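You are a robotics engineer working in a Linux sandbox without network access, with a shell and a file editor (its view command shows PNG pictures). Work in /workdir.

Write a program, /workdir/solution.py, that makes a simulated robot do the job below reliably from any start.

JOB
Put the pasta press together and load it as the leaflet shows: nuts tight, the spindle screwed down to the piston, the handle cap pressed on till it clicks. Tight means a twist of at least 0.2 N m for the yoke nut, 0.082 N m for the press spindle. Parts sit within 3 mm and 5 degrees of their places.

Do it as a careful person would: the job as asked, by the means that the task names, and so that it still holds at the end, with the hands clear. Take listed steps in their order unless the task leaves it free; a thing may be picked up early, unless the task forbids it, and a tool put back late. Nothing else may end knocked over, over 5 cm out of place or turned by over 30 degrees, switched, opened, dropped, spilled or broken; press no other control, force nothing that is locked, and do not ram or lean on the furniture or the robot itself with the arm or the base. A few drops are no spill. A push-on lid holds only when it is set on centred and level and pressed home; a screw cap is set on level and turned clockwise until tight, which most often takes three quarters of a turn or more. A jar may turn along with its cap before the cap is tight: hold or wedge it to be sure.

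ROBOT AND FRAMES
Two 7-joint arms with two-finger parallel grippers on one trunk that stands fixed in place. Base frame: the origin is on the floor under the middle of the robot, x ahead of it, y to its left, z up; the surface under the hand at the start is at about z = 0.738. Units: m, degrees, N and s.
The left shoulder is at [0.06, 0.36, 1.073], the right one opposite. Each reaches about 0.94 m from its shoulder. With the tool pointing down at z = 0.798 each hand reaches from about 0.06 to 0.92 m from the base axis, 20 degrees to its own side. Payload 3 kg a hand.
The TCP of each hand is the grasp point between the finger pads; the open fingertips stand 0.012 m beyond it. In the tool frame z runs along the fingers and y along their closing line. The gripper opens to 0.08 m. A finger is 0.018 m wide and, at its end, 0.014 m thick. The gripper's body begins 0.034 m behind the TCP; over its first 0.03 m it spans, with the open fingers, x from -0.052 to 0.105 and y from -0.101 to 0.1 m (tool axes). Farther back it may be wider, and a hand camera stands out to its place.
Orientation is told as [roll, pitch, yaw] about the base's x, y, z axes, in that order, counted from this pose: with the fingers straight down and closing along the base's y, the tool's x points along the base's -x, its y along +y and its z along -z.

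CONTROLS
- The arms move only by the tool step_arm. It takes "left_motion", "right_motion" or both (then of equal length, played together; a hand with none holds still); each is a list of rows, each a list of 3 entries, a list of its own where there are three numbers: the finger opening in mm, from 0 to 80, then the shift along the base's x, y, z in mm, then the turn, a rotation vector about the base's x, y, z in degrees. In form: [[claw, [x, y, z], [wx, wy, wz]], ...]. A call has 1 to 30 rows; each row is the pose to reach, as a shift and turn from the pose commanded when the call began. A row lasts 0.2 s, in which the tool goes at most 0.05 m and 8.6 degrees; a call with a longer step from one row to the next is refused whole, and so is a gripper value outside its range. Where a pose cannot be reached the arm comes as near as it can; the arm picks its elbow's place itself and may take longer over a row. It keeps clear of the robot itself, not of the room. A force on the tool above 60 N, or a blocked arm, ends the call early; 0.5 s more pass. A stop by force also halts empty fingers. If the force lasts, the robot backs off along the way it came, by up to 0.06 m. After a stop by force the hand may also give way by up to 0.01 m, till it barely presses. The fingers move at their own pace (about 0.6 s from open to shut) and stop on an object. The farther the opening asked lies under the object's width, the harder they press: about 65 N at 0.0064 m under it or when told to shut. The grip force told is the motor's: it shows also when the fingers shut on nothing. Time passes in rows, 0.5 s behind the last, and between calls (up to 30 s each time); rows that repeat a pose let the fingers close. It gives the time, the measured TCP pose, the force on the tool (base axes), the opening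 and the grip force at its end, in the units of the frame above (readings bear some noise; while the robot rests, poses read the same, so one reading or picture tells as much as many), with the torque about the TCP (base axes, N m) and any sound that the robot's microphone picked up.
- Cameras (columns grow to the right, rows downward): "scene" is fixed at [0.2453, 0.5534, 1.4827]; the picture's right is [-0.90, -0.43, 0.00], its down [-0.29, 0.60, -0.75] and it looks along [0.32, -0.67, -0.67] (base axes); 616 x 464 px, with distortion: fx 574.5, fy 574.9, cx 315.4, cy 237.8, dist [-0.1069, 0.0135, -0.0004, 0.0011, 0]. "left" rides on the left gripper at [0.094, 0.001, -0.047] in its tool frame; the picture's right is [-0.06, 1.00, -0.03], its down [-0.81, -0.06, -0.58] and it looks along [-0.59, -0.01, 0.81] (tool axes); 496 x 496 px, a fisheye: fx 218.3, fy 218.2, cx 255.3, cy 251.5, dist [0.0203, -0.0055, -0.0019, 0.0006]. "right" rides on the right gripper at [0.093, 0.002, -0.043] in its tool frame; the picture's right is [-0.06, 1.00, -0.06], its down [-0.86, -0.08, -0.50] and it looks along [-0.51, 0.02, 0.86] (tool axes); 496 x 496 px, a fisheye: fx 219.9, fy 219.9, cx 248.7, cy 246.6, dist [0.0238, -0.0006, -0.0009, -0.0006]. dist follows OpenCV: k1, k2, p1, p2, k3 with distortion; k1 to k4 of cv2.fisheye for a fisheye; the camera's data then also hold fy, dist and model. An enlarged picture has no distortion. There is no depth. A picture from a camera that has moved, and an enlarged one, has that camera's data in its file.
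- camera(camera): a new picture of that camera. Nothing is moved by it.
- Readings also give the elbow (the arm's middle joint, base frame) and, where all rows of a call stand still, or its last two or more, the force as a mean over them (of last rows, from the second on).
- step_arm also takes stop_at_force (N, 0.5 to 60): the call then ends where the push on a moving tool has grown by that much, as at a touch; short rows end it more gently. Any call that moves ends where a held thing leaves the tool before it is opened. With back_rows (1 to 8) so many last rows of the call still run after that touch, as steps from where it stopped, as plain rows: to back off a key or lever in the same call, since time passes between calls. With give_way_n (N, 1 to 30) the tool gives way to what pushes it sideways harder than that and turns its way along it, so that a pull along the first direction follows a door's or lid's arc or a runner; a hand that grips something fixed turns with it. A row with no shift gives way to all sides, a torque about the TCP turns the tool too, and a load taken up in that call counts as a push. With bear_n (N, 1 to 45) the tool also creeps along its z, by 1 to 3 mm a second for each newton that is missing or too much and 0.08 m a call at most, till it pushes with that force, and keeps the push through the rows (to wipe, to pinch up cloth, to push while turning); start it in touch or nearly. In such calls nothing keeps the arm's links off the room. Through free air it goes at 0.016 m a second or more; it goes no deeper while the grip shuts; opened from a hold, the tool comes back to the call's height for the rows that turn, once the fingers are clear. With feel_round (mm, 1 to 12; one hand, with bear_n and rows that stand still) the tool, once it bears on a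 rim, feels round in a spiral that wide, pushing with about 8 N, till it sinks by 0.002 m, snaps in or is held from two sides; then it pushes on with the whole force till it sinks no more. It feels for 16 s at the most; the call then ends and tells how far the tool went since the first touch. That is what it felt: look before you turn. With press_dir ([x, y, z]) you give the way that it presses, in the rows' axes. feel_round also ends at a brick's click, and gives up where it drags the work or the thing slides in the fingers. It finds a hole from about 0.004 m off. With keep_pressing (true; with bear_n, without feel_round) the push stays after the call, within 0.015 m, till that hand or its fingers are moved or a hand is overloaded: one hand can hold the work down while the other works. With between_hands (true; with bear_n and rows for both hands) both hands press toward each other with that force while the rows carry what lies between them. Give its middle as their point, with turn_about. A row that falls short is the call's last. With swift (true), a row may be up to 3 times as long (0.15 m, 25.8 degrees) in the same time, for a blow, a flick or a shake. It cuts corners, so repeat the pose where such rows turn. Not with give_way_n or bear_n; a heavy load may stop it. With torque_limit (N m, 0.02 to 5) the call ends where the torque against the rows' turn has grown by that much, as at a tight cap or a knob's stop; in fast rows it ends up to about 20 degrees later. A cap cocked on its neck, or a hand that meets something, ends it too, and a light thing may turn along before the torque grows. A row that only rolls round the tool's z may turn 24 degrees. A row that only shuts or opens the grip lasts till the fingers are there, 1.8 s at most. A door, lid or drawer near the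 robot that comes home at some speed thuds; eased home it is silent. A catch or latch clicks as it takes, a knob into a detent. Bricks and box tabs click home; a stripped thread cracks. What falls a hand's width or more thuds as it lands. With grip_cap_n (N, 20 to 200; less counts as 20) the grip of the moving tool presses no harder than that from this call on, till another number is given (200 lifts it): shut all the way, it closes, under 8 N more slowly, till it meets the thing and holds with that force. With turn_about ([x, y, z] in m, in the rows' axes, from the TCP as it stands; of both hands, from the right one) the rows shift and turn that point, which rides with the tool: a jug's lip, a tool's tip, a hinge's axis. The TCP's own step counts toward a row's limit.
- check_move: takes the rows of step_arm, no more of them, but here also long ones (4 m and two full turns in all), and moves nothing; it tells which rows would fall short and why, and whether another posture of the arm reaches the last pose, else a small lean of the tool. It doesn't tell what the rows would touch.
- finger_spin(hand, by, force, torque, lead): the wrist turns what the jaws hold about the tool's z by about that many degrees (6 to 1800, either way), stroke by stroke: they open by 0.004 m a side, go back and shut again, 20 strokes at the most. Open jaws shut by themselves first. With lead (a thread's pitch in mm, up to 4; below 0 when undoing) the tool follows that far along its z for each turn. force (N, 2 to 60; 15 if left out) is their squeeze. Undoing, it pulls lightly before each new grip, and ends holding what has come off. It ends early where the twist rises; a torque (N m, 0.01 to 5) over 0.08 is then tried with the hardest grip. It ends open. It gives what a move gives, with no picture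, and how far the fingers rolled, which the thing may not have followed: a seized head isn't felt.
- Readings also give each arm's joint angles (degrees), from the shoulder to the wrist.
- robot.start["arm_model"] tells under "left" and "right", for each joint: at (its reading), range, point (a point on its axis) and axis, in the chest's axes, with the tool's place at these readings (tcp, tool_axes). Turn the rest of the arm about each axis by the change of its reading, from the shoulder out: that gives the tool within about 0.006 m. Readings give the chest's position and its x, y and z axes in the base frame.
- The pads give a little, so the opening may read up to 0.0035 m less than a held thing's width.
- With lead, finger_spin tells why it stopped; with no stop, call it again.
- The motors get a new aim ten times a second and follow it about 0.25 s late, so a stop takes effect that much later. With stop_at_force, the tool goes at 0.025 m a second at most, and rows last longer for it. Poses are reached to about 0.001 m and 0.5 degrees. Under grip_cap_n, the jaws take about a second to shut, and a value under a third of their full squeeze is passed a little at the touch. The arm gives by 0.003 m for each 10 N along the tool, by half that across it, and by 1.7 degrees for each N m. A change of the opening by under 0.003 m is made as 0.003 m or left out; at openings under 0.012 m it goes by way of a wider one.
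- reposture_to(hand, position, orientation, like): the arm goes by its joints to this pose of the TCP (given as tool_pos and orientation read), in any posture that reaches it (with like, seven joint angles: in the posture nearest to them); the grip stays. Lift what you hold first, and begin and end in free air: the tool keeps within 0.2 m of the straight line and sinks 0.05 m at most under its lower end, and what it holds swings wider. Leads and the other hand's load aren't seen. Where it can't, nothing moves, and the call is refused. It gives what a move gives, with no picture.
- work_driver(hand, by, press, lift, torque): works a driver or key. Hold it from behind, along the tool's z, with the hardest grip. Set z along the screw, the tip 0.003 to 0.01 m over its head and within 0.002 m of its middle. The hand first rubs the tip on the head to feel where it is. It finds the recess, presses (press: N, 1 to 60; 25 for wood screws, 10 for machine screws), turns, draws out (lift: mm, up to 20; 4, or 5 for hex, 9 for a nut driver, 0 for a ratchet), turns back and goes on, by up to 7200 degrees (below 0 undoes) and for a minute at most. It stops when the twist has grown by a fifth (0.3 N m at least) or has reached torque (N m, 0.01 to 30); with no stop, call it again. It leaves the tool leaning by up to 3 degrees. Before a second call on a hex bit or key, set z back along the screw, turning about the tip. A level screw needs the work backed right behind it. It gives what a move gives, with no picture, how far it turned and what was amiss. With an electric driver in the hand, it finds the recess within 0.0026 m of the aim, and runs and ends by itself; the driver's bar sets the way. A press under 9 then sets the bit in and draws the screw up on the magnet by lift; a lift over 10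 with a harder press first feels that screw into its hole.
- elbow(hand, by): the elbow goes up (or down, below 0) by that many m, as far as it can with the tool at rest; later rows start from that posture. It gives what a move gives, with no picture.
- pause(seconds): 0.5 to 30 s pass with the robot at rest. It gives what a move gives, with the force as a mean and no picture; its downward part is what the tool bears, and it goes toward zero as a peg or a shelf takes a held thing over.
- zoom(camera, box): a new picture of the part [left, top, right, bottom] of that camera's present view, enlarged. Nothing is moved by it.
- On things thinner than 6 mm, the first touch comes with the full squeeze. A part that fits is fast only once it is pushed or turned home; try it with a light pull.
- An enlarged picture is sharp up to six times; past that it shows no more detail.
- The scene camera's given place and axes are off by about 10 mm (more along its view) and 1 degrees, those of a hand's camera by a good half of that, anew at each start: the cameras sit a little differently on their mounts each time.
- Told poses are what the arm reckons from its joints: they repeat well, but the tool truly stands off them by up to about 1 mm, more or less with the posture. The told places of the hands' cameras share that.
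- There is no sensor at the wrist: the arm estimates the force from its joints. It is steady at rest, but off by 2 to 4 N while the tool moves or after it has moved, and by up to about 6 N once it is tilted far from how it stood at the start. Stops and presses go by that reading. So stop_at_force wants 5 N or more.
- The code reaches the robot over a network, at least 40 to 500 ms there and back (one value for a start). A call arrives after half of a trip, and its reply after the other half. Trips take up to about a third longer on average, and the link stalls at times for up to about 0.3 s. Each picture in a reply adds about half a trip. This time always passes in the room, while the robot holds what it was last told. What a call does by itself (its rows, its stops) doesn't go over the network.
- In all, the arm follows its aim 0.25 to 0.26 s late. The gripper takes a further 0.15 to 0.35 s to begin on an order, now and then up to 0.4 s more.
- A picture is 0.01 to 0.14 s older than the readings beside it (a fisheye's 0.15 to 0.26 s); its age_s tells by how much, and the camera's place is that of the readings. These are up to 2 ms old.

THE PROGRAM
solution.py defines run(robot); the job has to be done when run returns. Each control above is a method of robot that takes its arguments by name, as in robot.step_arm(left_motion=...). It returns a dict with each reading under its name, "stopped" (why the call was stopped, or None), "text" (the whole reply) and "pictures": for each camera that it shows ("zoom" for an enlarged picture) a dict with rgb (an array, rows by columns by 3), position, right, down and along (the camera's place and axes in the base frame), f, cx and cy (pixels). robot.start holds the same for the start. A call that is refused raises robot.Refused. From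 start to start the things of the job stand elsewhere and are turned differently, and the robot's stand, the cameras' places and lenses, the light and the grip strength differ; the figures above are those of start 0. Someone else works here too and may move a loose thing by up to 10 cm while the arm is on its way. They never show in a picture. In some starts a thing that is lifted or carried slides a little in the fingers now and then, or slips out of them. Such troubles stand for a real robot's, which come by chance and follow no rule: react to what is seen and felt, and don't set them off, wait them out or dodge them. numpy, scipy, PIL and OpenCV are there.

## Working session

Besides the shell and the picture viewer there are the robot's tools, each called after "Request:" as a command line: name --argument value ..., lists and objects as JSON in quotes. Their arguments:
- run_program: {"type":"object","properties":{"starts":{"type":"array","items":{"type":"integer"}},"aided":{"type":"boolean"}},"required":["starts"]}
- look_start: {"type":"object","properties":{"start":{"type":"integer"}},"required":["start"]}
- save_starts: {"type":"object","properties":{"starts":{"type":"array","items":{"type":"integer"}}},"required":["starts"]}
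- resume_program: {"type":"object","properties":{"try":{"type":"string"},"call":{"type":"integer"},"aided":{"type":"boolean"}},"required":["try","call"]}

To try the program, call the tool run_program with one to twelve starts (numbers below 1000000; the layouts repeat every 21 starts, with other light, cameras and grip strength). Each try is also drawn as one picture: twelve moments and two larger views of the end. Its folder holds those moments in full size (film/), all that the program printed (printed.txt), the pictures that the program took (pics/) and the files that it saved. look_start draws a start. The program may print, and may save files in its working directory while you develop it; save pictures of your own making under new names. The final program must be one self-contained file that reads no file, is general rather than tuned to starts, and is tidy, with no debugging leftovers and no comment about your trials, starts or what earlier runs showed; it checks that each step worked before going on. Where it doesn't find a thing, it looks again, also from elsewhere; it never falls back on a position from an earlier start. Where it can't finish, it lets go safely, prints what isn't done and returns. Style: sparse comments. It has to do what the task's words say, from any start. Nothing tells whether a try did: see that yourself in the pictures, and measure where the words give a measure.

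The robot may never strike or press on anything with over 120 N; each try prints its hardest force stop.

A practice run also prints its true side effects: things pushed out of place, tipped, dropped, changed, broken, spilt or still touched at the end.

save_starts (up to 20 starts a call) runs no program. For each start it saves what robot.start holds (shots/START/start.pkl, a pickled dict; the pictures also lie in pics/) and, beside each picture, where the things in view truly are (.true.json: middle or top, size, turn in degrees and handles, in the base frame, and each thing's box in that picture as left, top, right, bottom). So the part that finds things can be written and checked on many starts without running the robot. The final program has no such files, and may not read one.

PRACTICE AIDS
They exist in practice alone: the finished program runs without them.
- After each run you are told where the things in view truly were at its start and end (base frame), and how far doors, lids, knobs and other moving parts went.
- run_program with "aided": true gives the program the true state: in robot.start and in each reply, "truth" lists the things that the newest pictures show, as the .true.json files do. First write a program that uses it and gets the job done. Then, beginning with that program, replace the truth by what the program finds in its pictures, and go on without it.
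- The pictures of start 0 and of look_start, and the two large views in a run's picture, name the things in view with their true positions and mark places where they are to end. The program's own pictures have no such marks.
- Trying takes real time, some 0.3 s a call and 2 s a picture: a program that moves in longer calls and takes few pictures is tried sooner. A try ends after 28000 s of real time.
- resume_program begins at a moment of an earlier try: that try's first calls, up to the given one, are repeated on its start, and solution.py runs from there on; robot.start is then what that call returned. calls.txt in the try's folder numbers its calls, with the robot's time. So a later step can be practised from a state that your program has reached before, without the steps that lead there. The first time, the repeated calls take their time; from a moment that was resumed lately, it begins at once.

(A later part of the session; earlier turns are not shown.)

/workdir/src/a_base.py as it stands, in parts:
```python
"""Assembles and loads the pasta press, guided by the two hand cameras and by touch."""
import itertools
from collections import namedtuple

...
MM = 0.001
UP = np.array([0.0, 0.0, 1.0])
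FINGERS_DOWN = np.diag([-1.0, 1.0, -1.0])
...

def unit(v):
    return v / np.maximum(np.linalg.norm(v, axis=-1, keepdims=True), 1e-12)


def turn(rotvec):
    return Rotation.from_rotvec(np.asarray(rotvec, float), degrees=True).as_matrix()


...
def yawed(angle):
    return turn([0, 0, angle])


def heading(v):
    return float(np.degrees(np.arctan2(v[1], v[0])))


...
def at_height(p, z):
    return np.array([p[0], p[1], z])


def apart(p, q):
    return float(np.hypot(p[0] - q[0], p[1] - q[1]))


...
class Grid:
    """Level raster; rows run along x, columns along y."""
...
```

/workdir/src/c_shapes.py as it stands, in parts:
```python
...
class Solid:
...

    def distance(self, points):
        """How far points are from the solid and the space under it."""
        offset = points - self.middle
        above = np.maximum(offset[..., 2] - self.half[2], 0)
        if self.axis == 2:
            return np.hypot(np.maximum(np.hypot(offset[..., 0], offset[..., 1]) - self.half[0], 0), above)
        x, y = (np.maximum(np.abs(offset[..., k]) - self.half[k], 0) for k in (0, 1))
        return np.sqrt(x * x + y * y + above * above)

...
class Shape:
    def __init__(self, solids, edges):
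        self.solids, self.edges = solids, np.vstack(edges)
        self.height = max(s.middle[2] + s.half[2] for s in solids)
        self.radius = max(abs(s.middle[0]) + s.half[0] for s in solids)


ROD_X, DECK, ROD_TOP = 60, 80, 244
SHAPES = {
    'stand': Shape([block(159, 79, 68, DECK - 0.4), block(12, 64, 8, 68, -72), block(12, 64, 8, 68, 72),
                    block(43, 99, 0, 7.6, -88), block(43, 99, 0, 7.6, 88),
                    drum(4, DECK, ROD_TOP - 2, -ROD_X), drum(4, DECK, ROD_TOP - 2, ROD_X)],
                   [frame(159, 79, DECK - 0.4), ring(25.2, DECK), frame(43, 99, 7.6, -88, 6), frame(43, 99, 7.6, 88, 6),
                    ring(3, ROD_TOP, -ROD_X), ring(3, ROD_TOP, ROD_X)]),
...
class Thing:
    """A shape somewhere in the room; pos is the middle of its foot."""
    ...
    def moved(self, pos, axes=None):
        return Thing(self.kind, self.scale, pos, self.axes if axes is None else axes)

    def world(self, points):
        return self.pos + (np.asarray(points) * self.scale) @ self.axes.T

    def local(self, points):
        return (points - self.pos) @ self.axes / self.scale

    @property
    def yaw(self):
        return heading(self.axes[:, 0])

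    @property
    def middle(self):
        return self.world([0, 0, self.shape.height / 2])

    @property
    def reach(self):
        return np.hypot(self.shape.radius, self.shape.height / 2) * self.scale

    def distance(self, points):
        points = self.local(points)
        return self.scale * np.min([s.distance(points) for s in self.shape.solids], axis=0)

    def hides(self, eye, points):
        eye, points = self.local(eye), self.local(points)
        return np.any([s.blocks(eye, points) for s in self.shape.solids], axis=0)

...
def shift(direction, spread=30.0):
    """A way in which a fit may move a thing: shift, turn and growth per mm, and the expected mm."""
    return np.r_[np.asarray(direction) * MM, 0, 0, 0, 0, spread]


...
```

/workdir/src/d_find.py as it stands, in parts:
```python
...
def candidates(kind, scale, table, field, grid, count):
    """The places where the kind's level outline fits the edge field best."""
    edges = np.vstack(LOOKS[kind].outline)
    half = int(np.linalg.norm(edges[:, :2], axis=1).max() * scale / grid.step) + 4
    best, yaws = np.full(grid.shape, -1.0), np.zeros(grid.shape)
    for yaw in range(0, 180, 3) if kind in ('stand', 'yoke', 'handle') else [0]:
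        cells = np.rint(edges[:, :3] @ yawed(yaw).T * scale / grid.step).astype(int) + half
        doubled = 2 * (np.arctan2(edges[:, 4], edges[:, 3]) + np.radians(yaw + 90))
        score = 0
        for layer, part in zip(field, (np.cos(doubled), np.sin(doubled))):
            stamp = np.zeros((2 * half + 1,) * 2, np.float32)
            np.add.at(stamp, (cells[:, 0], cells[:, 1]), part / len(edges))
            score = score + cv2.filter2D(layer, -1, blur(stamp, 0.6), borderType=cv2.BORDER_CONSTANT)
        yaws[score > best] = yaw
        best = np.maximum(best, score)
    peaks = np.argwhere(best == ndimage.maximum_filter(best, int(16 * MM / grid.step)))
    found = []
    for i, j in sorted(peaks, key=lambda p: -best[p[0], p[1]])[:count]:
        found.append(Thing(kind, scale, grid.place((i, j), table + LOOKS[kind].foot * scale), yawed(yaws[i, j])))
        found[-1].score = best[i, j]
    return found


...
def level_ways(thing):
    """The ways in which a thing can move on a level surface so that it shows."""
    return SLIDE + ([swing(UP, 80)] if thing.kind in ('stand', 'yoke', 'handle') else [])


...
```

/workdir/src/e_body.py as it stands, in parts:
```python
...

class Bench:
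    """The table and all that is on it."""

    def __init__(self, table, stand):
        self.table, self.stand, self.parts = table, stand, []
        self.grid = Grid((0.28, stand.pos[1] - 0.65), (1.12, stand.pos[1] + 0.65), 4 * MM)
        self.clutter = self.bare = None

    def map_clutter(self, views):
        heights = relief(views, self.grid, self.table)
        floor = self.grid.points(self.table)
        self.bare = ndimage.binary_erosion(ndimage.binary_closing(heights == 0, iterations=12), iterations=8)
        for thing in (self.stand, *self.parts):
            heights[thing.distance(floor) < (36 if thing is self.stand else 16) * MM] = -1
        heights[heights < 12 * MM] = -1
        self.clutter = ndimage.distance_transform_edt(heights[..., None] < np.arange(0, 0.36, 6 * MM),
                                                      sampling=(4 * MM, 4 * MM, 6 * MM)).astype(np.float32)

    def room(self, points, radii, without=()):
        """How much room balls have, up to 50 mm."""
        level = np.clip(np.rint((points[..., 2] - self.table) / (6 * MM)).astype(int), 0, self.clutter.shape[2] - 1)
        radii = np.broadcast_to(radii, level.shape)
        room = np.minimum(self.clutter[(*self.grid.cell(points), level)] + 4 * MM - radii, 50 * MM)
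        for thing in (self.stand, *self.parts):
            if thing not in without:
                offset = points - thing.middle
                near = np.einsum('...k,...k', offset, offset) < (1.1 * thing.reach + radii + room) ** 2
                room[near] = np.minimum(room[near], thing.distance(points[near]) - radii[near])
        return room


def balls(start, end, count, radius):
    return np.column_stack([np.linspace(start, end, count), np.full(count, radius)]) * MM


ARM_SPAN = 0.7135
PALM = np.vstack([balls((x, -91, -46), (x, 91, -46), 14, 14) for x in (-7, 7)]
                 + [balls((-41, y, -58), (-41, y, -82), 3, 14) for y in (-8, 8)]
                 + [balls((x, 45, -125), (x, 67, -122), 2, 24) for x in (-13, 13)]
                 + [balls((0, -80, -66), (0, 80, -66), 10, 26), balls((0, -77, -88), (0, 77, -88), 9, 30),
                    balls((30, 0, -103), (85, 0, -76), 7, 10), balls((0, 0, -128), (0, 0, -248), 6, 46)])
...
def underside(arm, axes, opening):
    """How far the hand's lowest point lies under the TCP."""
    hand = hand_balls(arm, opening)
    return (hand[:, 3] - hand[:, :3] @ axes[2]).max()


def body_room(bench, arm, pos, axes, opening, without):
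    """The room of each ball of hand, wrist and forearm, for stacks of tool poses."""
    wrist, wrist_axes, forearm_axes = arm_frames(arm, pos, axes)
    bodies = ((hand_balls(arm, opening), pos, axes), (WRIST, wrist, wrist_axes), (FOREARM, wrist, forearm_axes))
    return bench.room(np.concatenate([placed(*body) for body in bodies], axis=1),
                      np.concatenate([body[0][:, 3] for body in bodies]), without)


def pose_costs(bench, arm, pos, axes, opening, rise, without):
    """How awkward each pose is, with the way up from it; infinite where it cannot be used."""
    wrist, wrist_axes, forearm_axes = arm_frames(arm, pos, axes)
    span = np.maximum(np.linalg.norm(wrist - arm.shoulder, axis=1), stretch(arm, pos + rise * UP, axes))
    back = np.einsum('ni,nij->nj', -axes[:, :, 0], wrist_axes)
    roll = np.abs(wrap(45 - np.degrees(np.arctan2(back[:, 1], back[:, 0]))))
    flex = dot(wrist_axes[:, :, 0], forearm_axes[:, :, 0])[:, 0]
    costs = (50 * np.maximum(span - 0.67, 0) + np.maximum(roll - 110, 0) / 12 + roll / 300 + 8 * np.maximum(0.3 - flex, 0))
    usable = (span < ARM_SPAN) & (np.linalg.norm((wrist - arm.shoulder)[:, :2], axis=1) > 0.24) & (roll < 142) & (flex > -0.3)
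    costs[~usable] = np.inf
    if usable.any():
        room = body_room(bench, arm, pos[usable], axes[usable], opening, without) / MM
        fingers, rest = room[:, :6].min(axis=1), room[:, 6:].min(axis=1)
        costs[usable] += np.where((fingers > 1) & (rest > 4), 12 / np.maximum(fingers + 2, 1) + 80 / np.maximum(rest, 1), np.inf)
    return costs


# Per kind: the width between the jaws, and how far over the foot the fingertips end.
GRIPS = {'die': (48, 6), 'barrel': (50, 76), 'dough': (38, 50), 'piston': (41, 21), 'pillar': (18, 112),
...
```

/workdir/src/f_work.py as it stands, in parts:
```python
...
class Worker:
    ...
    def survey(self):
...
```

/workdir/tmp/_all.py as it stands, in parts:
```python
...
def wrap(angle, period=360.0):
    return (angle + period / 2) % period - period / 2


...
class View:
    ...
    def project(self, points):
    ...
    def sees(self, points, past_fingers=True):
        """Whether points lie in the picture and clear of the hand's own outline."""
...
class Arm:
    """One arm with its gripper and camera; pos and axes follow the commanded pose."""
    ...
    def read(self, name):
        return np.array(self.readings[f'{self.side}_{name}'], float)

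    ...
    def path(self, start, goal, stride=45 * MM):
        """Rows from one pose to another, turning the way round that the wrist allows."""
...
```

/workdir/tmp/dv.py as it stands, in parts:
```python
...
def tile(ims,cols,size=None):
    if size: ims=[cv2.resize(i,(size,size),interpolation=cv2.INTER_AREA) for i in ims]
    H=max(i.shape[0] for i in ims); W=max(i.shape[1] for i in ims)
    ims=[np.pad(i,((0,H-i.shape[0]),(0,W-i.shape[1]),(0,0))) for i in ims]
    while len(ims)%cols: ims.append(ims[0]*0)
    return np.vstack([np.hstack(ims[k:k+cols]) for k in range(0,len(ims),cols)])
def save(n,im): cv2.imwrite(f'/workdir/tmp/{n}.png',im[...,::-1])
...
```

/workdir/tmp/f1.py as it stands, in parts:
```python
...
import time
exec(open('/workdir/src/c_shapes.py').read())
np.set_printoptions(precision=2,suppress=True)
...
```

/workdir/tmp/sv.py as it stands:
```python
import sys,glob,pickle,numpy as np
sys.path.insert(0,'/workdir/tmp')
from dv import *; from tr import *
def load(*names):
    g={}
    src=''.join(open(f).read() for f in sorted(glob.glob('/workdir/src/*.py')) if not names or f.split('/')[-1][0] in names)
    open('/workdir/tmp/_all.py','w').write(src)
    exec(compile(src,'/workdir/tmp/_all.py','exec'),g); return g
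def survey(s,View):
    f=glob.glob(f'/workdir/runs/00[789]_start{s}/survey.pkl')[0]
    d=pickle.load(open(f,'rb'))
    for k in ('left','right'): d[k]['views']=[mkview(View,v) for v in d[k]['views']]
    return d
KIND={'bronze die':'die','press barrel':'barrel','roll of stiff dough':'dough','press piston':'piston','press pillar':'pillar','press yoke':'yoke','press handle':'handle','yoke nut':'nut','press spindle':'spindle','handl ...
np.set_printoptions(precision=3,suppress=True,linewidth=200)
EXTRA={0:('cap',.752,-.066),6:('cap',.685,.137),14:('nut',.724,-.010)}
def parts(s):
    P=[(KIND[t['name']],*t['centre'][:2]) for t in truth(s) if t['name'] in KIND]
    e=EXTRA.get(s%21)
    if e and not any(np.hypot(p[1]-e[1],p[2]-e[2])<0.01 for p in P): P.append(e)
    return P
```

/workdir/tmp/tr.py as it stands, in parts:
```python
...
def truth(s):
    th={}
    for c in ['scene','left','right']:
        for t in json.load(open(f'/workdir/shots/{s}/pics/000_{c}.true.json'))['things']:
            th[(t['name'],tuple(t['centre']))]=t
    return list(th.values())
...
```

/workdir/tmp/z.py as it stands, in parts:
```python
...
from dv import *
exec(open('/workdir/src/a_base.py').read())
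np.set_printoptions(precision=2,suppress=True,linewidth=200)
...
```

View /workdir/tmp/a.png

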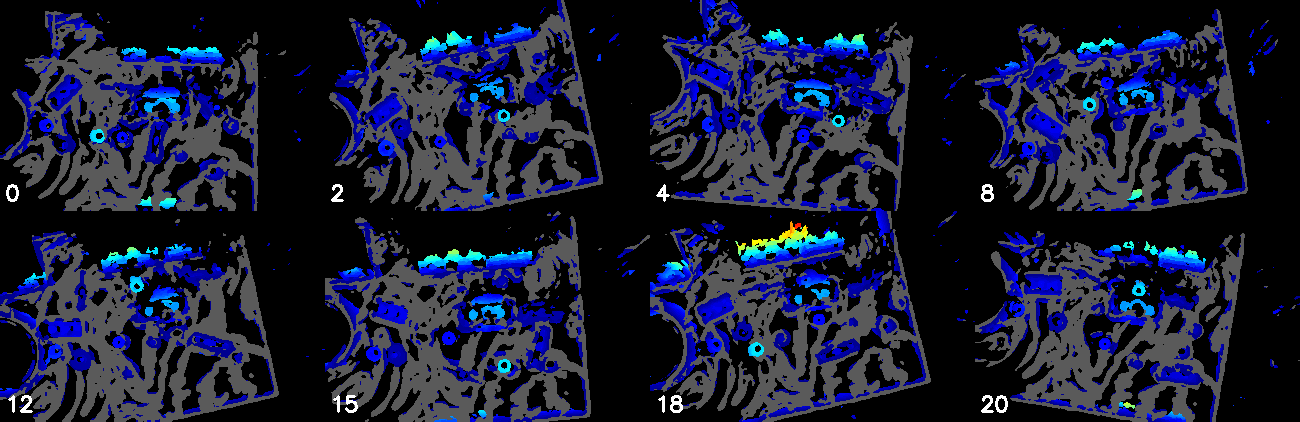

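```bash
cd /workdir && mkdir -p old && cp -r src old/src1 && python - <<'EOF'
s=open('src/c_shapes.py').read()
s=s.replace('''    def distance(self, points):
        """How far points are from the solid and the space under it."""
        offset = points - self.middle
        above = np.maximum(offset[..., 2] - self.half[2], 0)''','''    def distance(self, points, beneath):
        """How far points are from the solid and, if beneath, from the space under it."""
        offset = points - self.middle
        above = np.maximum((offset[..., 2] if beneath else np.abs(offset[..., 2])) - self.half[2], 0)''')
s=s.replace('''    def distance(self, points):
        points = self.local(points)
        return self.scale * np.min([s.distance(points) for s in self.shape.solids], axis=0)''','''    def distance(self, points, beneath=True):
        points = self.local(points)
        return self.scale * np.min([s.distance(points, beneath) for s in self.shape.solids], axis=0)''')
s=s.replace('''        self.radius = max(abs(s.middle[0]) + s.half[0] for s in solids)
''','''        self.radius = max(abs(s.middle[0]) + s.half[0] for s in solids)
        self.breadth = max(s.half[1] for s in solids)
        self.long = self.radius > self.breadth
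''')
s=s.replace('''    @property
    def reach(self):''','''    @property
    def rim(self):
        """Points all round the thing."""
        flanks = [s.middle + s.half * (x, y, 0) for s in self.shape.solids if s.axis == 0 for x in (-1, 0, 1) for y in (-1, 1)]
        return self.world(np.vstack([self.shape.edges[::3, :3], *flanks]))

    @property
    def reach(self):''')
open('src/c_shapes.py','w').write(s)

s=open('src/d_find.py').read()
s=s.replace("if kind in ('stand', 'yoke', 'handle') else [0]","if SHAPES[kind].long else [0]")
s=s.replace("if thing.kind in ('stand', 'yoke', 'handle') else []","if thing.shape.long else []")
open('src/d_find.py','w').write(s)

s=open('src/a_base.py').read()
s=s.replace("import itertools\n","import copy\nimport heapq\nimport itertools\n")
open('src/a_base.py','w').write(s)

s=open('src/e_body.py').read()
a=s.index('class Bench'); b=s.index('def balls')
s=s[:a]+'''class Bench:
    """The table and all that is on it."""

    def __init__(self, table, stand):
        self.table, self.stand, self.parts = table, stand, []
        self.grid = Grid((0.28, stand.pos[1] - 0.65), (1.12, stand.pos[1] + 0.65), 4 * MM)
        self.clutter = self.bare = None

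    @property
    def things(self):
        return [self.stand, *self.parts]

    def without(self, *gone, added=()):
        bench = copy.copy(self)
        bench.parts = [p for p in self.parts if p not in gone] + list(added)
        return bench

    def map_clutter(self, heights):
        """Notes the bare table, and the distance from whatever is no part of the press."""
        floor = self.grid.points(self.table)
        for thing in self.things:
            heights[thing.distance(floor) < (36 if thing is self.stand else 16) * MM] = -1
        bare = heights == 0
        for thing in self.things:
            bare |= thing.distance(floor) < 50 * MM
        self.bare = ndimage.binary_erosion(ndimage.binary_fill_holes(ndimage.binary_closing(bare, iterations=12)), iterations=8)
        heights[heights < 12 * MM] = -1
        # What leans at the back is seen only low down, and goes on upward.
        leaning = ndimage.maximum_filter1d(heights * (floor[..., 0] > self.stand.pos[0] + 0.16), 15, axis=1)
        slope = 2.7 * floor[..., 0]
        heights = np.maximum(heights, np.maximum.accumulate(np.where(leaning > 0.06, leaning - slope, -9)) + slope)
        self.clutter = ndimage.distance_transform_edt(heights[..., None] < np.minimum(np.arange(0, 0.4, 6 * MM), 9),
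                                                      sampling=(4 * MM, 4 * MM, 6 * MM)).astype(np.float32)

    def room(self, points, radii=0.0, beneath=True, enough=50 * MM):
        """How much room balls have."""
        level = np.clip(np.rint((points[..., 2] - self.table) / (6 * MM)).astype(int), 0, self.clutter.shape[2] - 1)
        radii = np.broadcast_to(radii, level.shape)
        room = np.minimum(self.clutter[(*self.grid.cell(points), level)] + 4 * MM - radii, enough)
        for thing in self.things:
            offset = points - thing.middle
            near = np.einsum('...k,...k', offset, offset) < (1.1 * thing.reach + radii + room) ** 2
            if near.any():
                room[near] = np.minimum(room[near], thing.distance(points[near], beneath) - radii[near])
        return room


'''.replace("np.minimum(np.arange(0, 0.4, 6 * MM), 9)","np.arange(0, 0.4, 6 * MM)").replace("heights[..., None] <","np.minimum(heights, 0.29)[..., None] <")+s[b:]
s=s.replace("def body_room(bench, arm, pos, axes, opening, without):","def body_room(bench, arm, pos, axes, opening):")
s=s.replace("np.concatenate([body[0][:, 3] for body in bodies]), without)","np.concatenate([body[0][:, 3] for body in bodies]))")
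s=s.replace("def pose_costs(bench, arm, pos, axes, opening, rise, without):","def pose_costs(bench, arm, pos, axes, opening, rise):")
s=s.replace("axes[usable], opening, without) / MM","axes[usable], opening) / MM")
s=s[:s.index("# Per kind: the width between")].rstrip()+"\n"
open('src/e_body.py','w').write(s)
EOF
mv src/f_work.py src/g_work.py
cat > src/f_plan.py <<'EOF'


# ---------------------------------------------------------------- planning

# Per kind: the width between the jaws, and how far over the foot the fingertips end.
GRIPS = {'die': (48, 7), 'barrel': (50, 76), 'dough': (38, 50), 'piston': (41, 21), 'pillar': (18, 112),
         'yoke': (36, 3), 'nut': (30, 4), 'spindle': (28, 81), 'handle': (24, 3), 'cap': (22, 4)}
# In the leaflet's order: where along the stand, and the foot's height on entering, when set down and when home.
Step = namedtuple('Step', 'kind x entry down home')
STEPS = [Step('die', 0, DECK, 74, 74), Step('barrel', 0, 92, DECK, DECK), Step('dough', 0, 180, 135, 90),
         Step('piston', 0, 180, 168, 160), Step('pillar', -ROD_X, ROD_TOP, 92, DECK), Step('pillar', ROD_X, ROD_TOP, 92, DECK),
         Step('yoke', 0, ROD_TOP, 212, 212), Step('nut', -ROD_X, ROD_TOP, 238, 230.5), Step('nut', ROD_X, ROD_TOP, 238, 230.5),
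         Step('spindle', 0, 238, 224, 198.5), Step('handle', 0, 322, 296.5, 296.5), Step('cap', 0, 322, 314, 312.5)]
SCREWED = ('nut', 'spindle')
AWKWARD = 25
Route = namedtuple('Route', 'cost hold taken put')
NO_ROUTE = Route(np.inf, None, None, None)
Push = namedtuple('Push', 'cost start way axes')


class Hold:
    """A way to hold a part: the tool tilted about its closing line, at a site along the part."""

    def __init__(self, arm, kind, scale, tilt=0, site=0):
        self.arm, self.kind, self.tilt, self.site = arm, kind, tilt, site
        width, tips = GRIPS[kind]
        self.width = (16 if kind == 'handle' and site else width) * scale
        self.opening = self.width + 16 * MM
        lean = np.radians(abs(tilt))
        self.point = np.array([site * scale, 0, tips * scale + (12 * np.cos(lean) + 9 * np.sin(lean)) * MM])
        self.axes = turn([0, tilt, 0]) @ FINGERS_DOWN
        if tips < 10 or kind == 'spindle':
            self.point[:2] -= 7 * MM * self.axes[:2, 2]
        self.cost = abs(tilt) / 3 + bool(tilt) + (site / 25) ** 2

    def pose(self, foot, part_axes):
        return foot + part_axes @ self.point, part_axes @ self.axes

    def costs(self, bench, foot, choices, rise):
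        return pose_costs(bench, self.arm, *self.pose(foot, choices), self.opening, rise)

    def easiest(self, bench, thing, rise=40 * MM, step=5):
        """The least cost of holding the thing where it is, and its axes that go with that."""
        choices = turn(np.outer(thing.yaw + np.arange(0, 360, 180 if thing.shape.long else step), UP))
        costs = self.costs(bench, thing.pos, choices, rise)
        return costs.min(), choices[costs.argmin()]


def holds(arms, thing, tilts=range(-40, 41, 5)):
    """The ways to hold a part that keep the hand off the table, the plainest first."""
    sites = {'yoke': (0, 45, -45), 'handle': (0, 45, -45, 68, -68)}
    ways = [Hold(arm, thing.kind, thing.scale, tilt, site) for arm in arms for tilt in tilts
            for site in sites.get(thing.kind, [0])]
    return sorted((h for h in ways if h.point[2] - underside(h.arm, h.axes, h.opening) > 3.5 * MM), key=lambda h: h.cost)


def seated(stand, step, height):
    return Thing(step.kind, stand.scale, stand.world([step.x, 0, height]), stand.axes)


def mounting(bench, step, yaws=(0,)):
    """A function that tells what it costs to mount a part with a given hold, and with which axes."""
    def cost(hold):
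        goal = seated(bench.stand, step, step.down)
        rise = (step.entry - step.down + 10) * goal.scale
        if step.kind not in SCREWED:
            return min((hold.easiest(bench, goal.moved(goal.pos, yawed(yaw) @ goal.axes), rise) for yaw in yaws), key=first)
        choices = turn(np.outer(np.arange(0, 360, 10), UP))
        costs = hold.costs(bench, goal.pos, choices, rise) + (np.inf if hold.tilt else 0)
        costs = np.max([np.roll(costs, k) for k in range(-6, 7)], axis=0)
        return costs.min(), choices[costs.argmin()]
    return cost


def way_out(bench, part):
    """The shortest level shift that frees a part from under the stand, or None."""
    rim = part.rim
    if bench.stand.distance(rim).min() > 3 * MM:
        return np.zeros(3)
    ways = turn(np.outer(part.yaw + np.arange(0, 360, 30), UP))[:, :, 0]
    least = min(3 * MM, bench.room(rim, beneath=False).min() - 0.5 * MM)
    for length in np.arange(5, 100, 5) * MM:
        ways = [w for w in ways if bench.room(rim + w * length, beneath=False).min() > least]
        for way in ways:
            if bench.stand.distance(rim + way * length).min() > 6 * MM:
                return way * length
    return None


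def route(bench, ways, part, use=None, step=5):
    """The cheapest way to pick a part up and, without letting go, to use it."""
    best = NO_ROUTE
    for hold in ways if way_out(bench, part) is not None else ():
        if hold.cost < best.cost:
            cost, taken = hold.easiest(bench, part, step=step)
            if hold.cost + cost < best.cost:
                more, put = use(hold) if use else (0, None)
                best = min(best, Route(hold.cost + cost + more, hold, taken, put), key=first)
    return best


def free_spots(bench, part):
    """Places on the bare table where the part could stand for a while, the handiest first."""
    middle = at_height((0.52, bench.stand.pos[1] / 2), bench.table)
    spots = Grid(middle - (0.14, 0.36, 0), middle + (0.16, 0.36, 0), 0.02).points(bench.table).reshape(-1, 3)
    ranked = []
    for yaw in range(0, 180, 30) if part.shape.long else [0]:
        rim = spots[:, None] + part.moved(np.zeros(3), yawed(yaw)).rim[::2]
        room = bench.room(rim, enough=0.11).min(axis=1) * bench.bare[bench.grid.cell(rim)].all(axis=1)
        ranked += [(0.2 * apart(s, middle) - r, part.moved(s, yawed(yaw))) for s, r in zip(spots, room) if r > 20 * MM]
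    chosen = []
    for _, there in sorted(ranked, key=first):
        if all(apart(there.pos, c.pos) > 0.05 or abs(there.yaw - c.yaw) > 40 for c in chosen):
            chosen.append(there)
            yield there


def relay(bench, later, ways, part, use, held=None):
    """A route to a free spot from which the part can later be taken on, and that spot."""
    picks = [Route(0, held, None, None)] if held else sorted((route(bench, [h], part) for h in ways), key=first)[:4]
    best = (np.inf, NO_ROUTE, None)
    for rank, there in enumerate(itertools.islice(free_spots(bench, part), 40)):
        if picks[0].cost + rank / 2 + 8 >= best[0]:
            break
        onward = route(later, ways, there, use, step=15).cost + rank / 2
        for pick in picks:
            if pick.cost + onward < best[0]:
                cost, put = pick.hold.easiest(bench, there)
                best = min(best, (pick.cost + cost + onward, pick._replace(cost=pick.cost + cost + onward, put=put), there), key=first)
    return best[1:]


LEANS = [np.zeros(3)] + [yawed(k) @ (angle, 0, 0) for angle in (8, 16, 25) for k in range(0, 360, 45)]


def plan_push(bench, hold, part, way):
    """How a held pillar can push the part by a level shift."""
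    ahead, radius = unit(way), 9 * part.scale
    rims = part.rim + np.linspace(0, 1.1, 5)[:, None, None] * way
    room = bench.room(rims, beneath=False).min(axis=1)
    best = Push(np.inf, None, way, None)
    if room[1:].min() < min(5 * MM, room[0]) or not bench.bare[bench.grid.cell(part.pos + way)]:
        return best
    along = not part.shape.long or abs(ahead @ part.axes[:, 0]) > 0.7
    extent = (part.shape.radius if along else GRIPS[part.kind][0] / 2) * part.scale
    for lean in LEANS:
        shaft = turn(lean) @ UP
        overhang = max(0.0, shaft @ ahead / shaft[2])
        cost = np.linalg.norm(lean) / 3 + 20 * overhang * part.shape.height / part.shape.radius
        if cost + 3 >= best.cost or (overhang > 0.06 and part.shape.height > 30):
            continue
        start = part.pos - ahead * (extent + radius + overhang * part.shape.height * part.scale)
        start[2] = bench.table + 3.5 * MM + radius * np.hypot(*shaft[:2])
        feet = np.array([start - 6 * MM * ahead + 0.09 * shaft, start - 6 * MM * ahead, start + way / 2, start + way])
        tight = bench.room(feet[1:, None] + np.arange(0, 0.2, 0.01)[:, None] * shaft, radius, beneath=False).min() / MM
        if tight < 2:
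            continue
        choices = turn(lean) @ turn(np.outer(np.arange(0, 360, 15), UP))
        costs = np.full(len(choices), cost + 10 / tight)
        for foot in feet[[1, 3, 0]]:
            left = np.isfinite(costs)
            if left.any():
                costs[left] += hold.costs(bench, foot, choices[left], 0) / 3
        for k in np.flatnonzero(costs < best.cost):
            pos, axes = hold.pose(start, choices[k])
            costs[k] += 8 * bench.stand.hides(pos + axes @ hold.arm.bracket[0], part.rim).mean()
        best = min(best, Push(costs.min(), start, way, choices[costs.argmin()]), key=first)
    return best


def plan_raking(bench, hold, arms, part, budget=900):
    """The cost of pushes that bring a part to where it can be gripped, and these pushes."""
    ways = holds(arms, part, tilts=(0, 15, -15, 30, -30))
    order = itertools.count()
    queue, reached = [(0.0, next(order), part, [], None)], set()
    for _ in range(budget):
        if not queue:
            break
        cost, _, here, pushes, way = heapq.heappop(queue)
        if way is not None:
            cell = tuple(np.rint((here.pos + way)[:2] / (14 * MM)))
            if cell not in reached and (push := plan_push(bench, hold, here, way)).cost < 30:
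                reached.add(cell)
                heapq.heappush(queue, (cost + push.cost, next(order), here.moved(here.pos + way), pushes + [push], None))
        elif pushes and route(bench, ways, here, step=15).cost < AWKWARD - 4:
            return cost, pushes
        else:
            for angle in np.arange(0, 360, 90 if part.shape.long else 20):
                way = yawed(here.yaw + angle) @ (32 * MM, 0, 0)
                heapq.heappush(queue, (cost + 8, next(order), here, pushes, way))
    return np.inf, []
EOF
python - <<'EOF'
s=open('/workdir/src/a_base.py').read()
s=s.replace('''def unit(v):''','''def first(items):
    return items[0]


def unit(v):''')
open('/workdir/src/a_base.py','w').write(s)
EOF
cd tmp && cat > t5.py <<'EOF'
from sv import *
import time,types,os
from multiprocessing import Pool
globals().update(load(*'abcdef'))
BR={}
def scene(s):
    if not os.path.exists('br.pkl'):
        D={}
        for k in range(21):
            d=survey(k,View); D[k]=((d['left']['z']+d['right']['z'])/2,{q:d[q]['bracket'] for q in ('left','right')})
        pickle.dump(D,open('br.pkl','wb'))
    z,br=pickle.load(open('br.pkl','rb'))[s]
    sc,pos,ax=pickle.load(open('stands.pkl','rb'))[s]; st=Thing('stand',sc,pos,ax)
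    T=[Thing(KIND[t['name']],sc,at_height(t['centre'],t['foot_top_z'][0]),yawed(t['yaw'])) for t in truth(s) if t['name'] in KIND]
    if len(T)<12: e=EXTRA[s]; T.append(Thing(e[0],sc,(*e[1:],z)))
    B=Bench(z,st); B.parts=T; B.map_clutter(pickle.load(open('reliefs.pkl','rb'))[s])
    arms=[]
    for side,sg in (('left',1),('right',-1)):
        a=Arm.__new__(Arm); a.side,a.sign,a.shoulder,a.bracket=side,sg,np.array([.06,.36*sg,1.073]),br[side]; arms.append(a)
    return B,arms
def d(r): return 'inf' if r.cost==np.inf else f'{r.cost:.0f}{r.hold.arm.side[0]}{r.hold.tilt or ""}'+(f'@{r.hold.site}' if r.hold.site else '')
def job(s):
    cv2.setNumThreads(1)
    B,arms=scene(s); st=B.stand; out=[]; t0=time.time(); L=B
    for step in STEPS:
        t=min((t for t in L.parts if t.kind==step.kind and t in B.parts),key=lambda t:route(L.without(t),holds(arms,t),t).cost); L=L.without(t); H=holds(arms,t)
        both=route(L,H,t,mounting(L,step))
        if both.cost>25:
            pick=route(L,H,t); now=route(B.without(t),H,t)
            txt=f'{step.kind}{st.local(t.pos)[:2].round().astype(int)} both {d(both)} pick {d(pick)} now {d(now)}'
            if now.cost>AWKWARD:
                for a in arms:
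                    t1=time.time(); c,P=plan_raking(B.without(t),Hold(a,'pillar',st.scale),arms,t)
                    txt+=f' | {a.side[0]} {c:.0f} '+' '.join(f'{heading(p.way):.0f}/{np.degrees(np.arccos(min(1,p.axes[2,2]))):.0f}' for p in P)+f' {time.time()-t1:.0f}s'
            else:
                r,there=relay(B.without(t) if pick.cost>AWKWARD else L,L,H,t,mounting(L,step)); txt+=f' relay {d(r)}'
            out.append(f'{s} '+txt)
        L=L.without(added=[seated(st,step,step.home)])
    return '\n'.join(out)+f'   ({time.time()-t0:.0f}s)'
if __name__=='__main__':
    scene(0)
    for r in Pool(2).imap(job,[int(a) for a in sys.argv[1:]] or range(21)): print(r,flush=True)
EOF
OMP_NUM_THREADS=1 OPENBLAS_NUM_THREADS=1 timeout 570 python t5.py
```

```text
0 cap[  3 -60] both inf pick inf now inf | l inf  7s | r inf  6s   (14s)
1 barrel[ 277 -202] both 34l40 pick 17l-35 now 17l-35 relay 28l-35   (2s)
2 die[-240  -93] both inf pick inf now inf | l inf  1s | r 40 114/16 134/16 3s
2 yoke[ 111 -104] both 40l35@-45 pick 31l35@-45 now 31l35@-45 | l inf  0s | r inf  0s
2 spindle[-303  -16] both inf pick 3r now 6r relay 9r
2 handle[-45 -94] both inf pick inf now inf | l inf  0s | r inf  0s   (6s)
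3 dough[  19 -122] both inf pick inf now inf | l 77 96/16 76/8 -144/8 96/8 3s | r 47 116/8 116/8 96/8 2s
3 nut[-133 -103] both inf pick 20r20 now 14r10 relay 27r20
3 handle[-16  -5] both inf pick inf now inf | l inf  1s | r inf  1s   (8s)
4 nut[-269 -178] both inf pick 12r-10 now 16r15 relay 19r-10
4 handle[283 -70] both 28l-15@-68 pick 8l@-45 now 9l@45 relay 18l@-45   (3s)
5 yoke[ 74 -90] both 29l25@45 pick 21l35 now inf | l 36 82/0 82/0 82/0 0s | r inf  0s
5 nut[-287 -118] both inf pick 13r-5 now 14r-5 relay 20r-5
5 nut[ -72 -138] both inf pick inf now inf | l inf  4s | r inf  5s
5 spindle[-250  -45] both inf pick 2r now 7r relay 8r   (12s)
6 nut[ -51 -100] both inf pick inf now inf | l 24 -99/0 -79/0 1s | r 32 -99/8 -59/0 1s
6 cap[ -9 -50] both inf pick inf now 33l35 | l 64 80/8 60/16 60/0 120/0 2s | r inf  0s   (7s)
7 die[-260 -164] both 35r40 pick 27r40 now 27r40 | l inf  0s | r 12 -91/0 0s
7 nut[-67  87] both inf pick 15l-20 now 16r-15 relay 23l-20
7 handle[ 42 -70] both inf pick inf now inf | l inf  0s | r inf  1s   (4s)
8 yoke[ 367 -157] both 30l-20 pick 20l-20@45 now 20l-20@45 relay 28l-20@45
8 handle[-60 -95] both inf pick inf now inf | l inf  0s | r inf  0s   (3s)
9 die[136 -31] both 30l pick 19l now 19l relay 35l
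9 dough[-86 -72] both 27r-20 pick 20r-20 now 20r-20 relay 30r-20   (6s)
10 nut[-42  59] both inf pick inf now inf | l 26 -159/25 1s | r 25 -159/25 1s
10 handle[ -9 -68] both inf pick inf now inf | l inf  0s | r inf  0s   (5s)
11 die[-66 -82] both inf pick inf now inf | l inf  3s | r inf  0s
11 nut[-26  81] both inf pick 17r-25 now 17r-25 relay 26r-25   (5s)
12 pillar[-172 -129] both 27l30 pick 20l30 now 20l30 relay 33l30
12 spindle[-288  -93] both inf pick 13r-25 now 16r-30 relay 19r-25
12 cap[19 64] both 31l-25 pick 28l-25 now inf | l 28 113/8 133/8 2s | r 31 113/8 133/8 2s   (7s)
13 die[40 77] both 36l40 pick 20l-20 now 20l-20 relay 40l35
13 nut[ -7 -87] both inf pick inf now inf | l inf  4s | r inf  0s
13 spindle[-332 -151] both inf pick 3r now 10r relay 9r   (10s)
14 nut[-27 -56] both inf pick inf now inf | l inf  1s | r 101 80/8 60/8 60/8 60/8 100/25 4s   (7s)
15 nut[-135 -151] both inf pick 24r35 now inf | l inf  0s | r 50 -122/25 -122/16 1s
15 nut[ -72 -124] both inf pick inf now inf | l 36 -127/16 -107/8 1s | r 56 -107/25 -127/16 1s
15 spindle[-285    3] both inf pick 2r now 7r relay 8r
15 cap[ 94 -97] both 27l40 pick 23l40 now 22l35 relay 31l40   (5s)
16 nut[-7 98] both inf pick 10l-15 now 11l-10 relay 17l-15
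16 nut[ -54 -141] both inf pick inf now inf | l inf  0s | r inf  1s   (3s)
17 barrel[ -39 -126] both 45r-40 pick 27r-40 now 27r-40 | l inf  0s | r 50 129/16 -91/8 -91/8 3s
17 nut[-256 -173] both inf pick 10r-10 now 10r-10 relay 18r-10   (5s)
18 dough[  7 -61] both inf pick inf now inf | l inf  0s | r inf  0s
18 spindle[-287  -27] both inf pick 10r-15 now 15r-25 relay 17r-15   (2s)
19 nut[-19 -92] both inf pick inf now inf | l inf  4s | r inf  5s   (11s)
20 barrel[  4 -73] both 29r-5 pick 19r-5 now 19r-5 relay 31r-5
20 dough[104 -78] both inf pick inf now inf | l inf  0s | r inf  0s
20 handle[258 -96] both inf pick inf now inf | l inf  2s | r inf  1s   (6s)
```

```bash
cd /workdir/tmp && cat > t7.py <<'EOF'
from t5 import *
def drawmap(B,s='',pushes=()):
    st=B.stand; G=Grid(st.pos-[0.15,0.36,0],st.pos+[0.27,0.36,0],1.5*MM); P=G.points(B.table)
    im=np.full((*G.shape,3),120,np.uint8); im[B.bare[B.grid.cell(P)]]=235
    im[B.clutter[(*B.grid.cell(P),2)]==0]=(60,60,160)
    im[st.distance(P)==0]=(255,190,190); im[st.distance(P+UP*0.003,False)==0]=(220,60,60)
    for t in B.parts:
        im[t.distance(P)==0]=(200,150,40) if t.shape.height>30 else (60,160,60)
    im=im[::-1,::-1].copy()
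    px=lambda p:(int(G.shape[1]-1-G.cell(p)[1]),int(G.shape[0]-1-G.cell(p)[0]))
    for t in B.parts: cv2.putText(im,t.kind[:3],px(t.pos+[0,0.02,0]),0,0.45,(0,0,0),1)
    for p in pushes: cv2.arrowedLine(im,px(p.start),px(p.start+p.way),(255,0,255),1,tipLength=0.3)
    cv2.putText(im,f'{s} {st.pos[0]:.2f} {st.pos[1]:.2f}',(5,20),0,0.6,(255,0,0),2); return im
if __name__=='__main__':
    save('a',tile([drawmap(scene(int(s))[0],s) for s in sys.argv[1:]],3))
EOF
python t7.py 0 2 3 5 7 8 10 11 13 14 15 16 18 19 20
```

```text
(no output)
```

View /workdir/tmp/a.png

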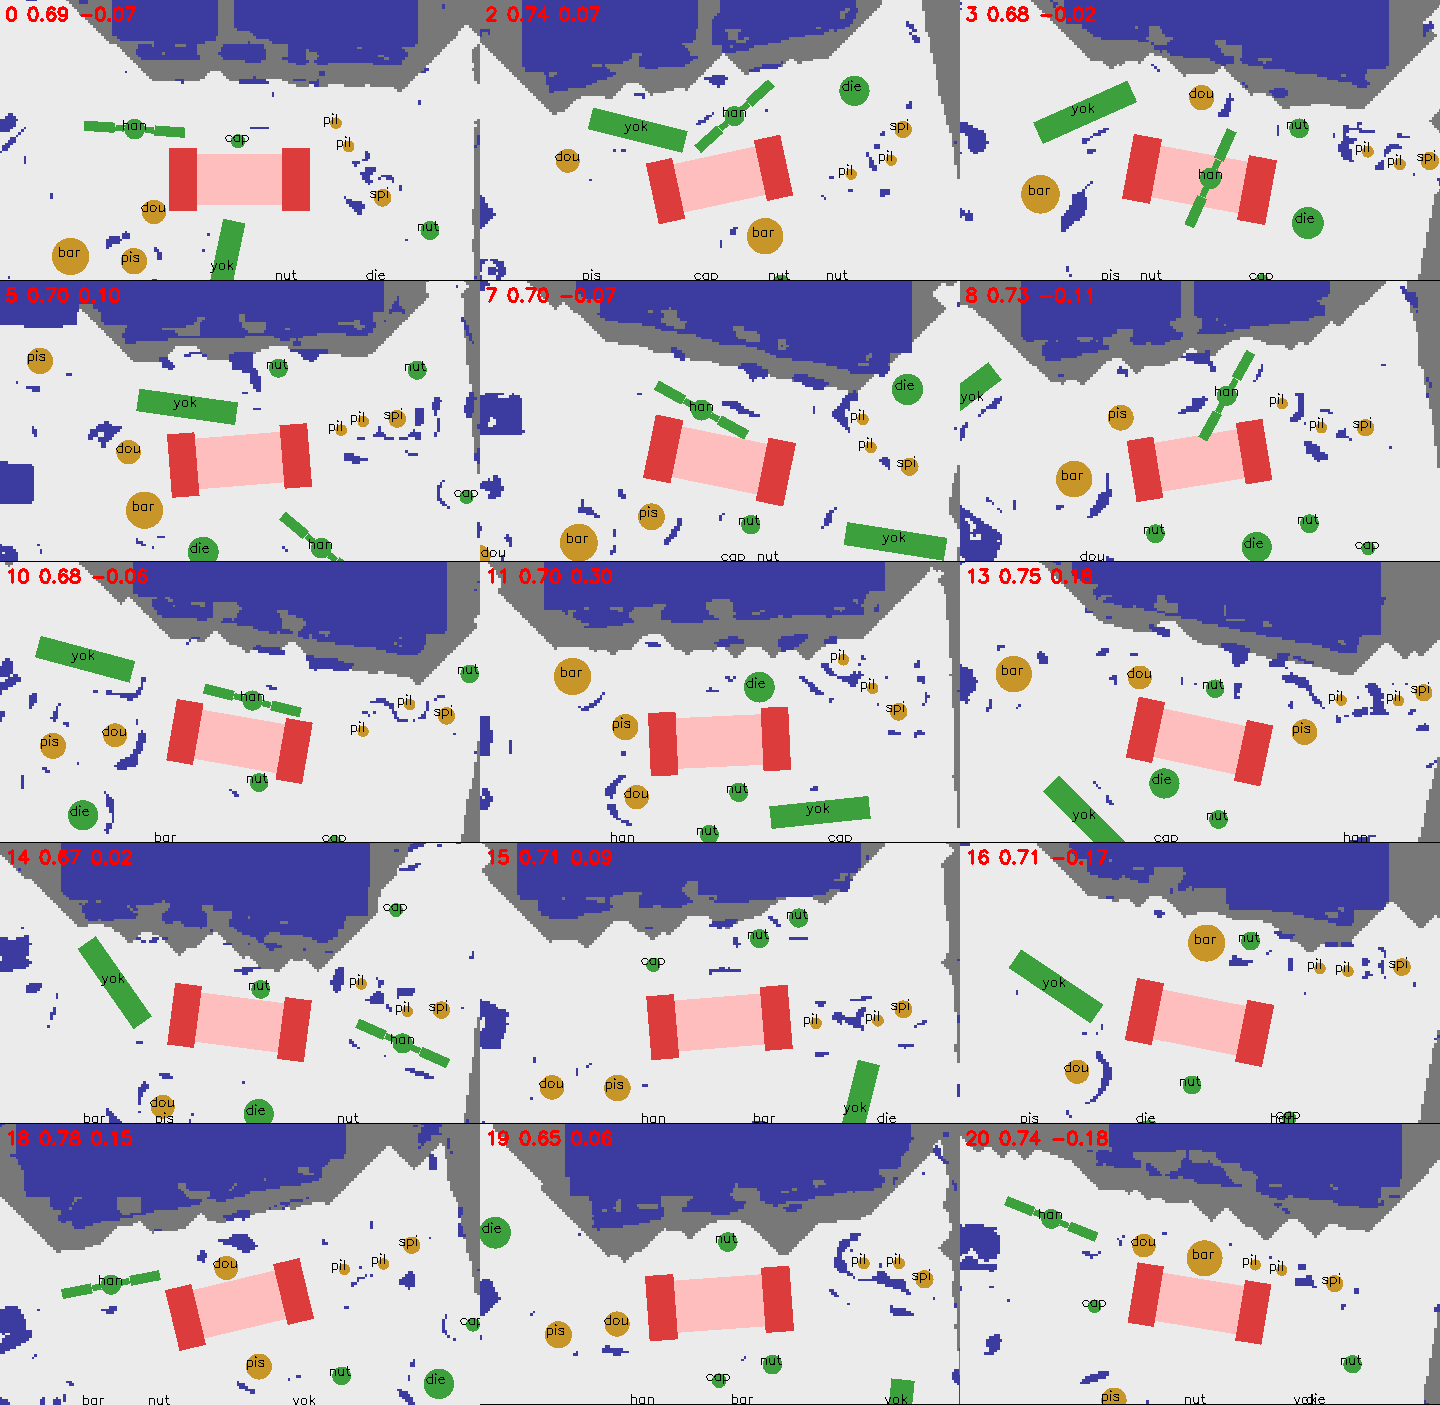

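```bash
cd /workdir/tmp && cat > t8.py <<'EOF'
from t5 import *
ims=[]
for s in range(21):
    B,arms=scene(s); st=B.stand
    T=truth(s)
    print(s,[(t['name'][-7:],st.local(np.array(t['centre'])).round().astype(int).tolist(),(np.array(t['size'])/st.scale).round().astype(int).tolist(),round(wrap(t['yaw']-st.yaw,180))) for t in T if 'board' in t['name'] and 'peg' in t['name'] or 'leaflet' in t['name']], [st.local(t.pos)[:2].round().astype(int).tolist() for t in B.parts if t.kind in('pillar','spindle')])
    if s in (0,13,19):
        d=survey(s,View); V=d['right']['views']; c=np.array([t['centre'] for t in T if 'peg' in t['name']][0])
        for v in sorted([v for v in V if v.sees(c)],key=lambda v:np.linalg.norm(v.project(c)-248))[:2]:
            u=v.project(c).astype(int); im=np.pad(v.rgb,((125,125),(125,125),(0,0)))[u[1]:u[1]+250,u[0]:u[0]+250]; ims.append(cv2.resize(np.clip(im*1.3,0,255).astype(np.uint8),None,fx=1.8,fy=1.8))
save('a',tile(ims,3))
EOF
python t8.py
```

```text
0 [] [[-150, -88], [-170, -52], [-223, 28]]Traceback (most recent call last):
  File "/workdir/tmp/t8.py", line 8, in <module>
    d=survey(s,View); V=d['right']['views']; c=np.array([t['centre'] for t in T if 'peg' in t['name']][0])
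                                                        ~~~~~~~~~~~~~~~~~~~~~~~~~~~~~~~~~~~~~~~~~~~~~~^^^
IndexError: list index out of range
```

View /workdir/tmp/a.png

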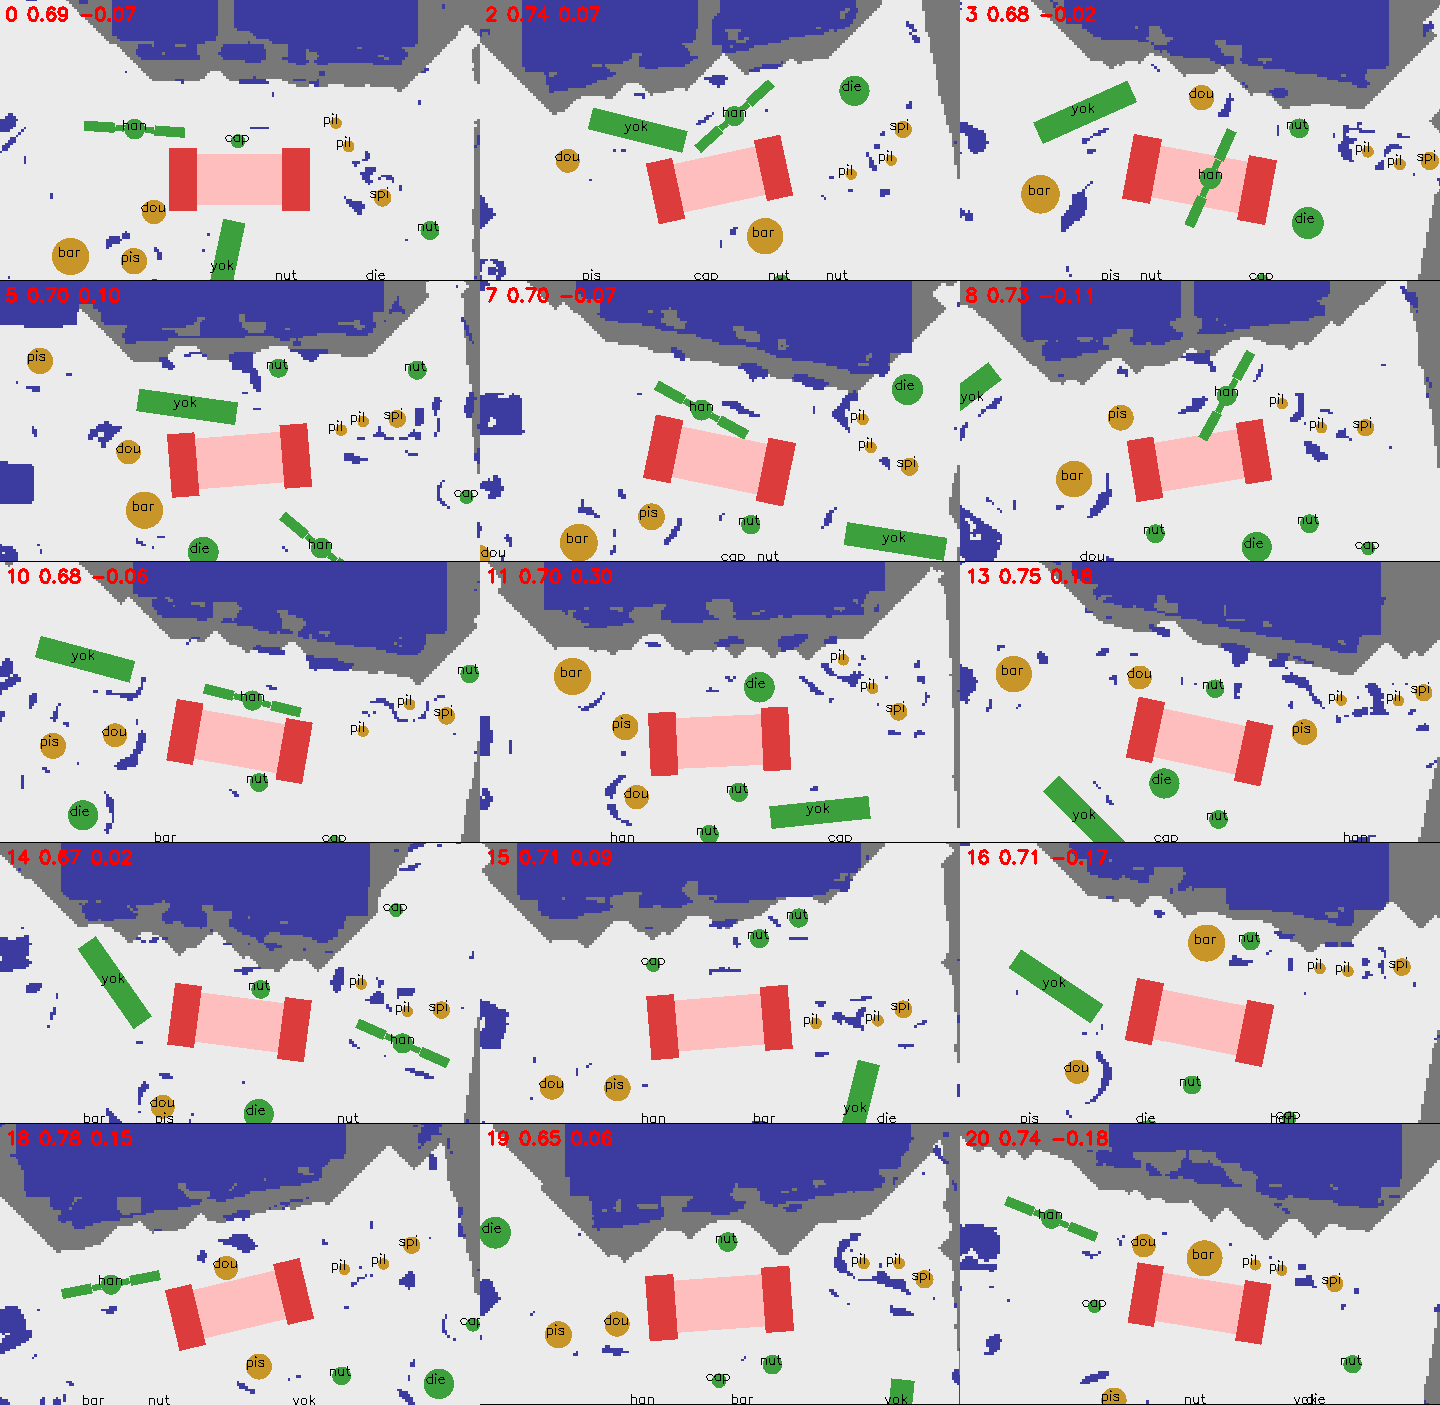

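```bash
cd /workdir/tmp && cat > t8.py <<'EOF'
from t5 import *
ims=[]
for s in (0,13,19):
    B,arms=scene(s); st=B.stand
    d=survey(s,View); V=d['right']['views']; c=np.mean([t.pos for t in B.parts if t.kind in('pillar','spindle')],axis=0)+0.02*UP
    for v in sorted([v for v in V if v.sees(c)],key=lambda v:np.linalg.norm(v.project(c)-248))[:2]:
        u=v.project(c).astype(int); im=np.pad(v.rgb,((140,140),(140,140),(0,0)))[u[1]:u[1]+280,u[0]:u[0]+280]; ims.append(cv2.resize(np.clip(im*1.3,0,255).astype(np.uint8),None,fx=1.5,fy=1.5))
save('a',tile(ims,3))
EOF
python t8.py && echo ok
```

```text
ok
```

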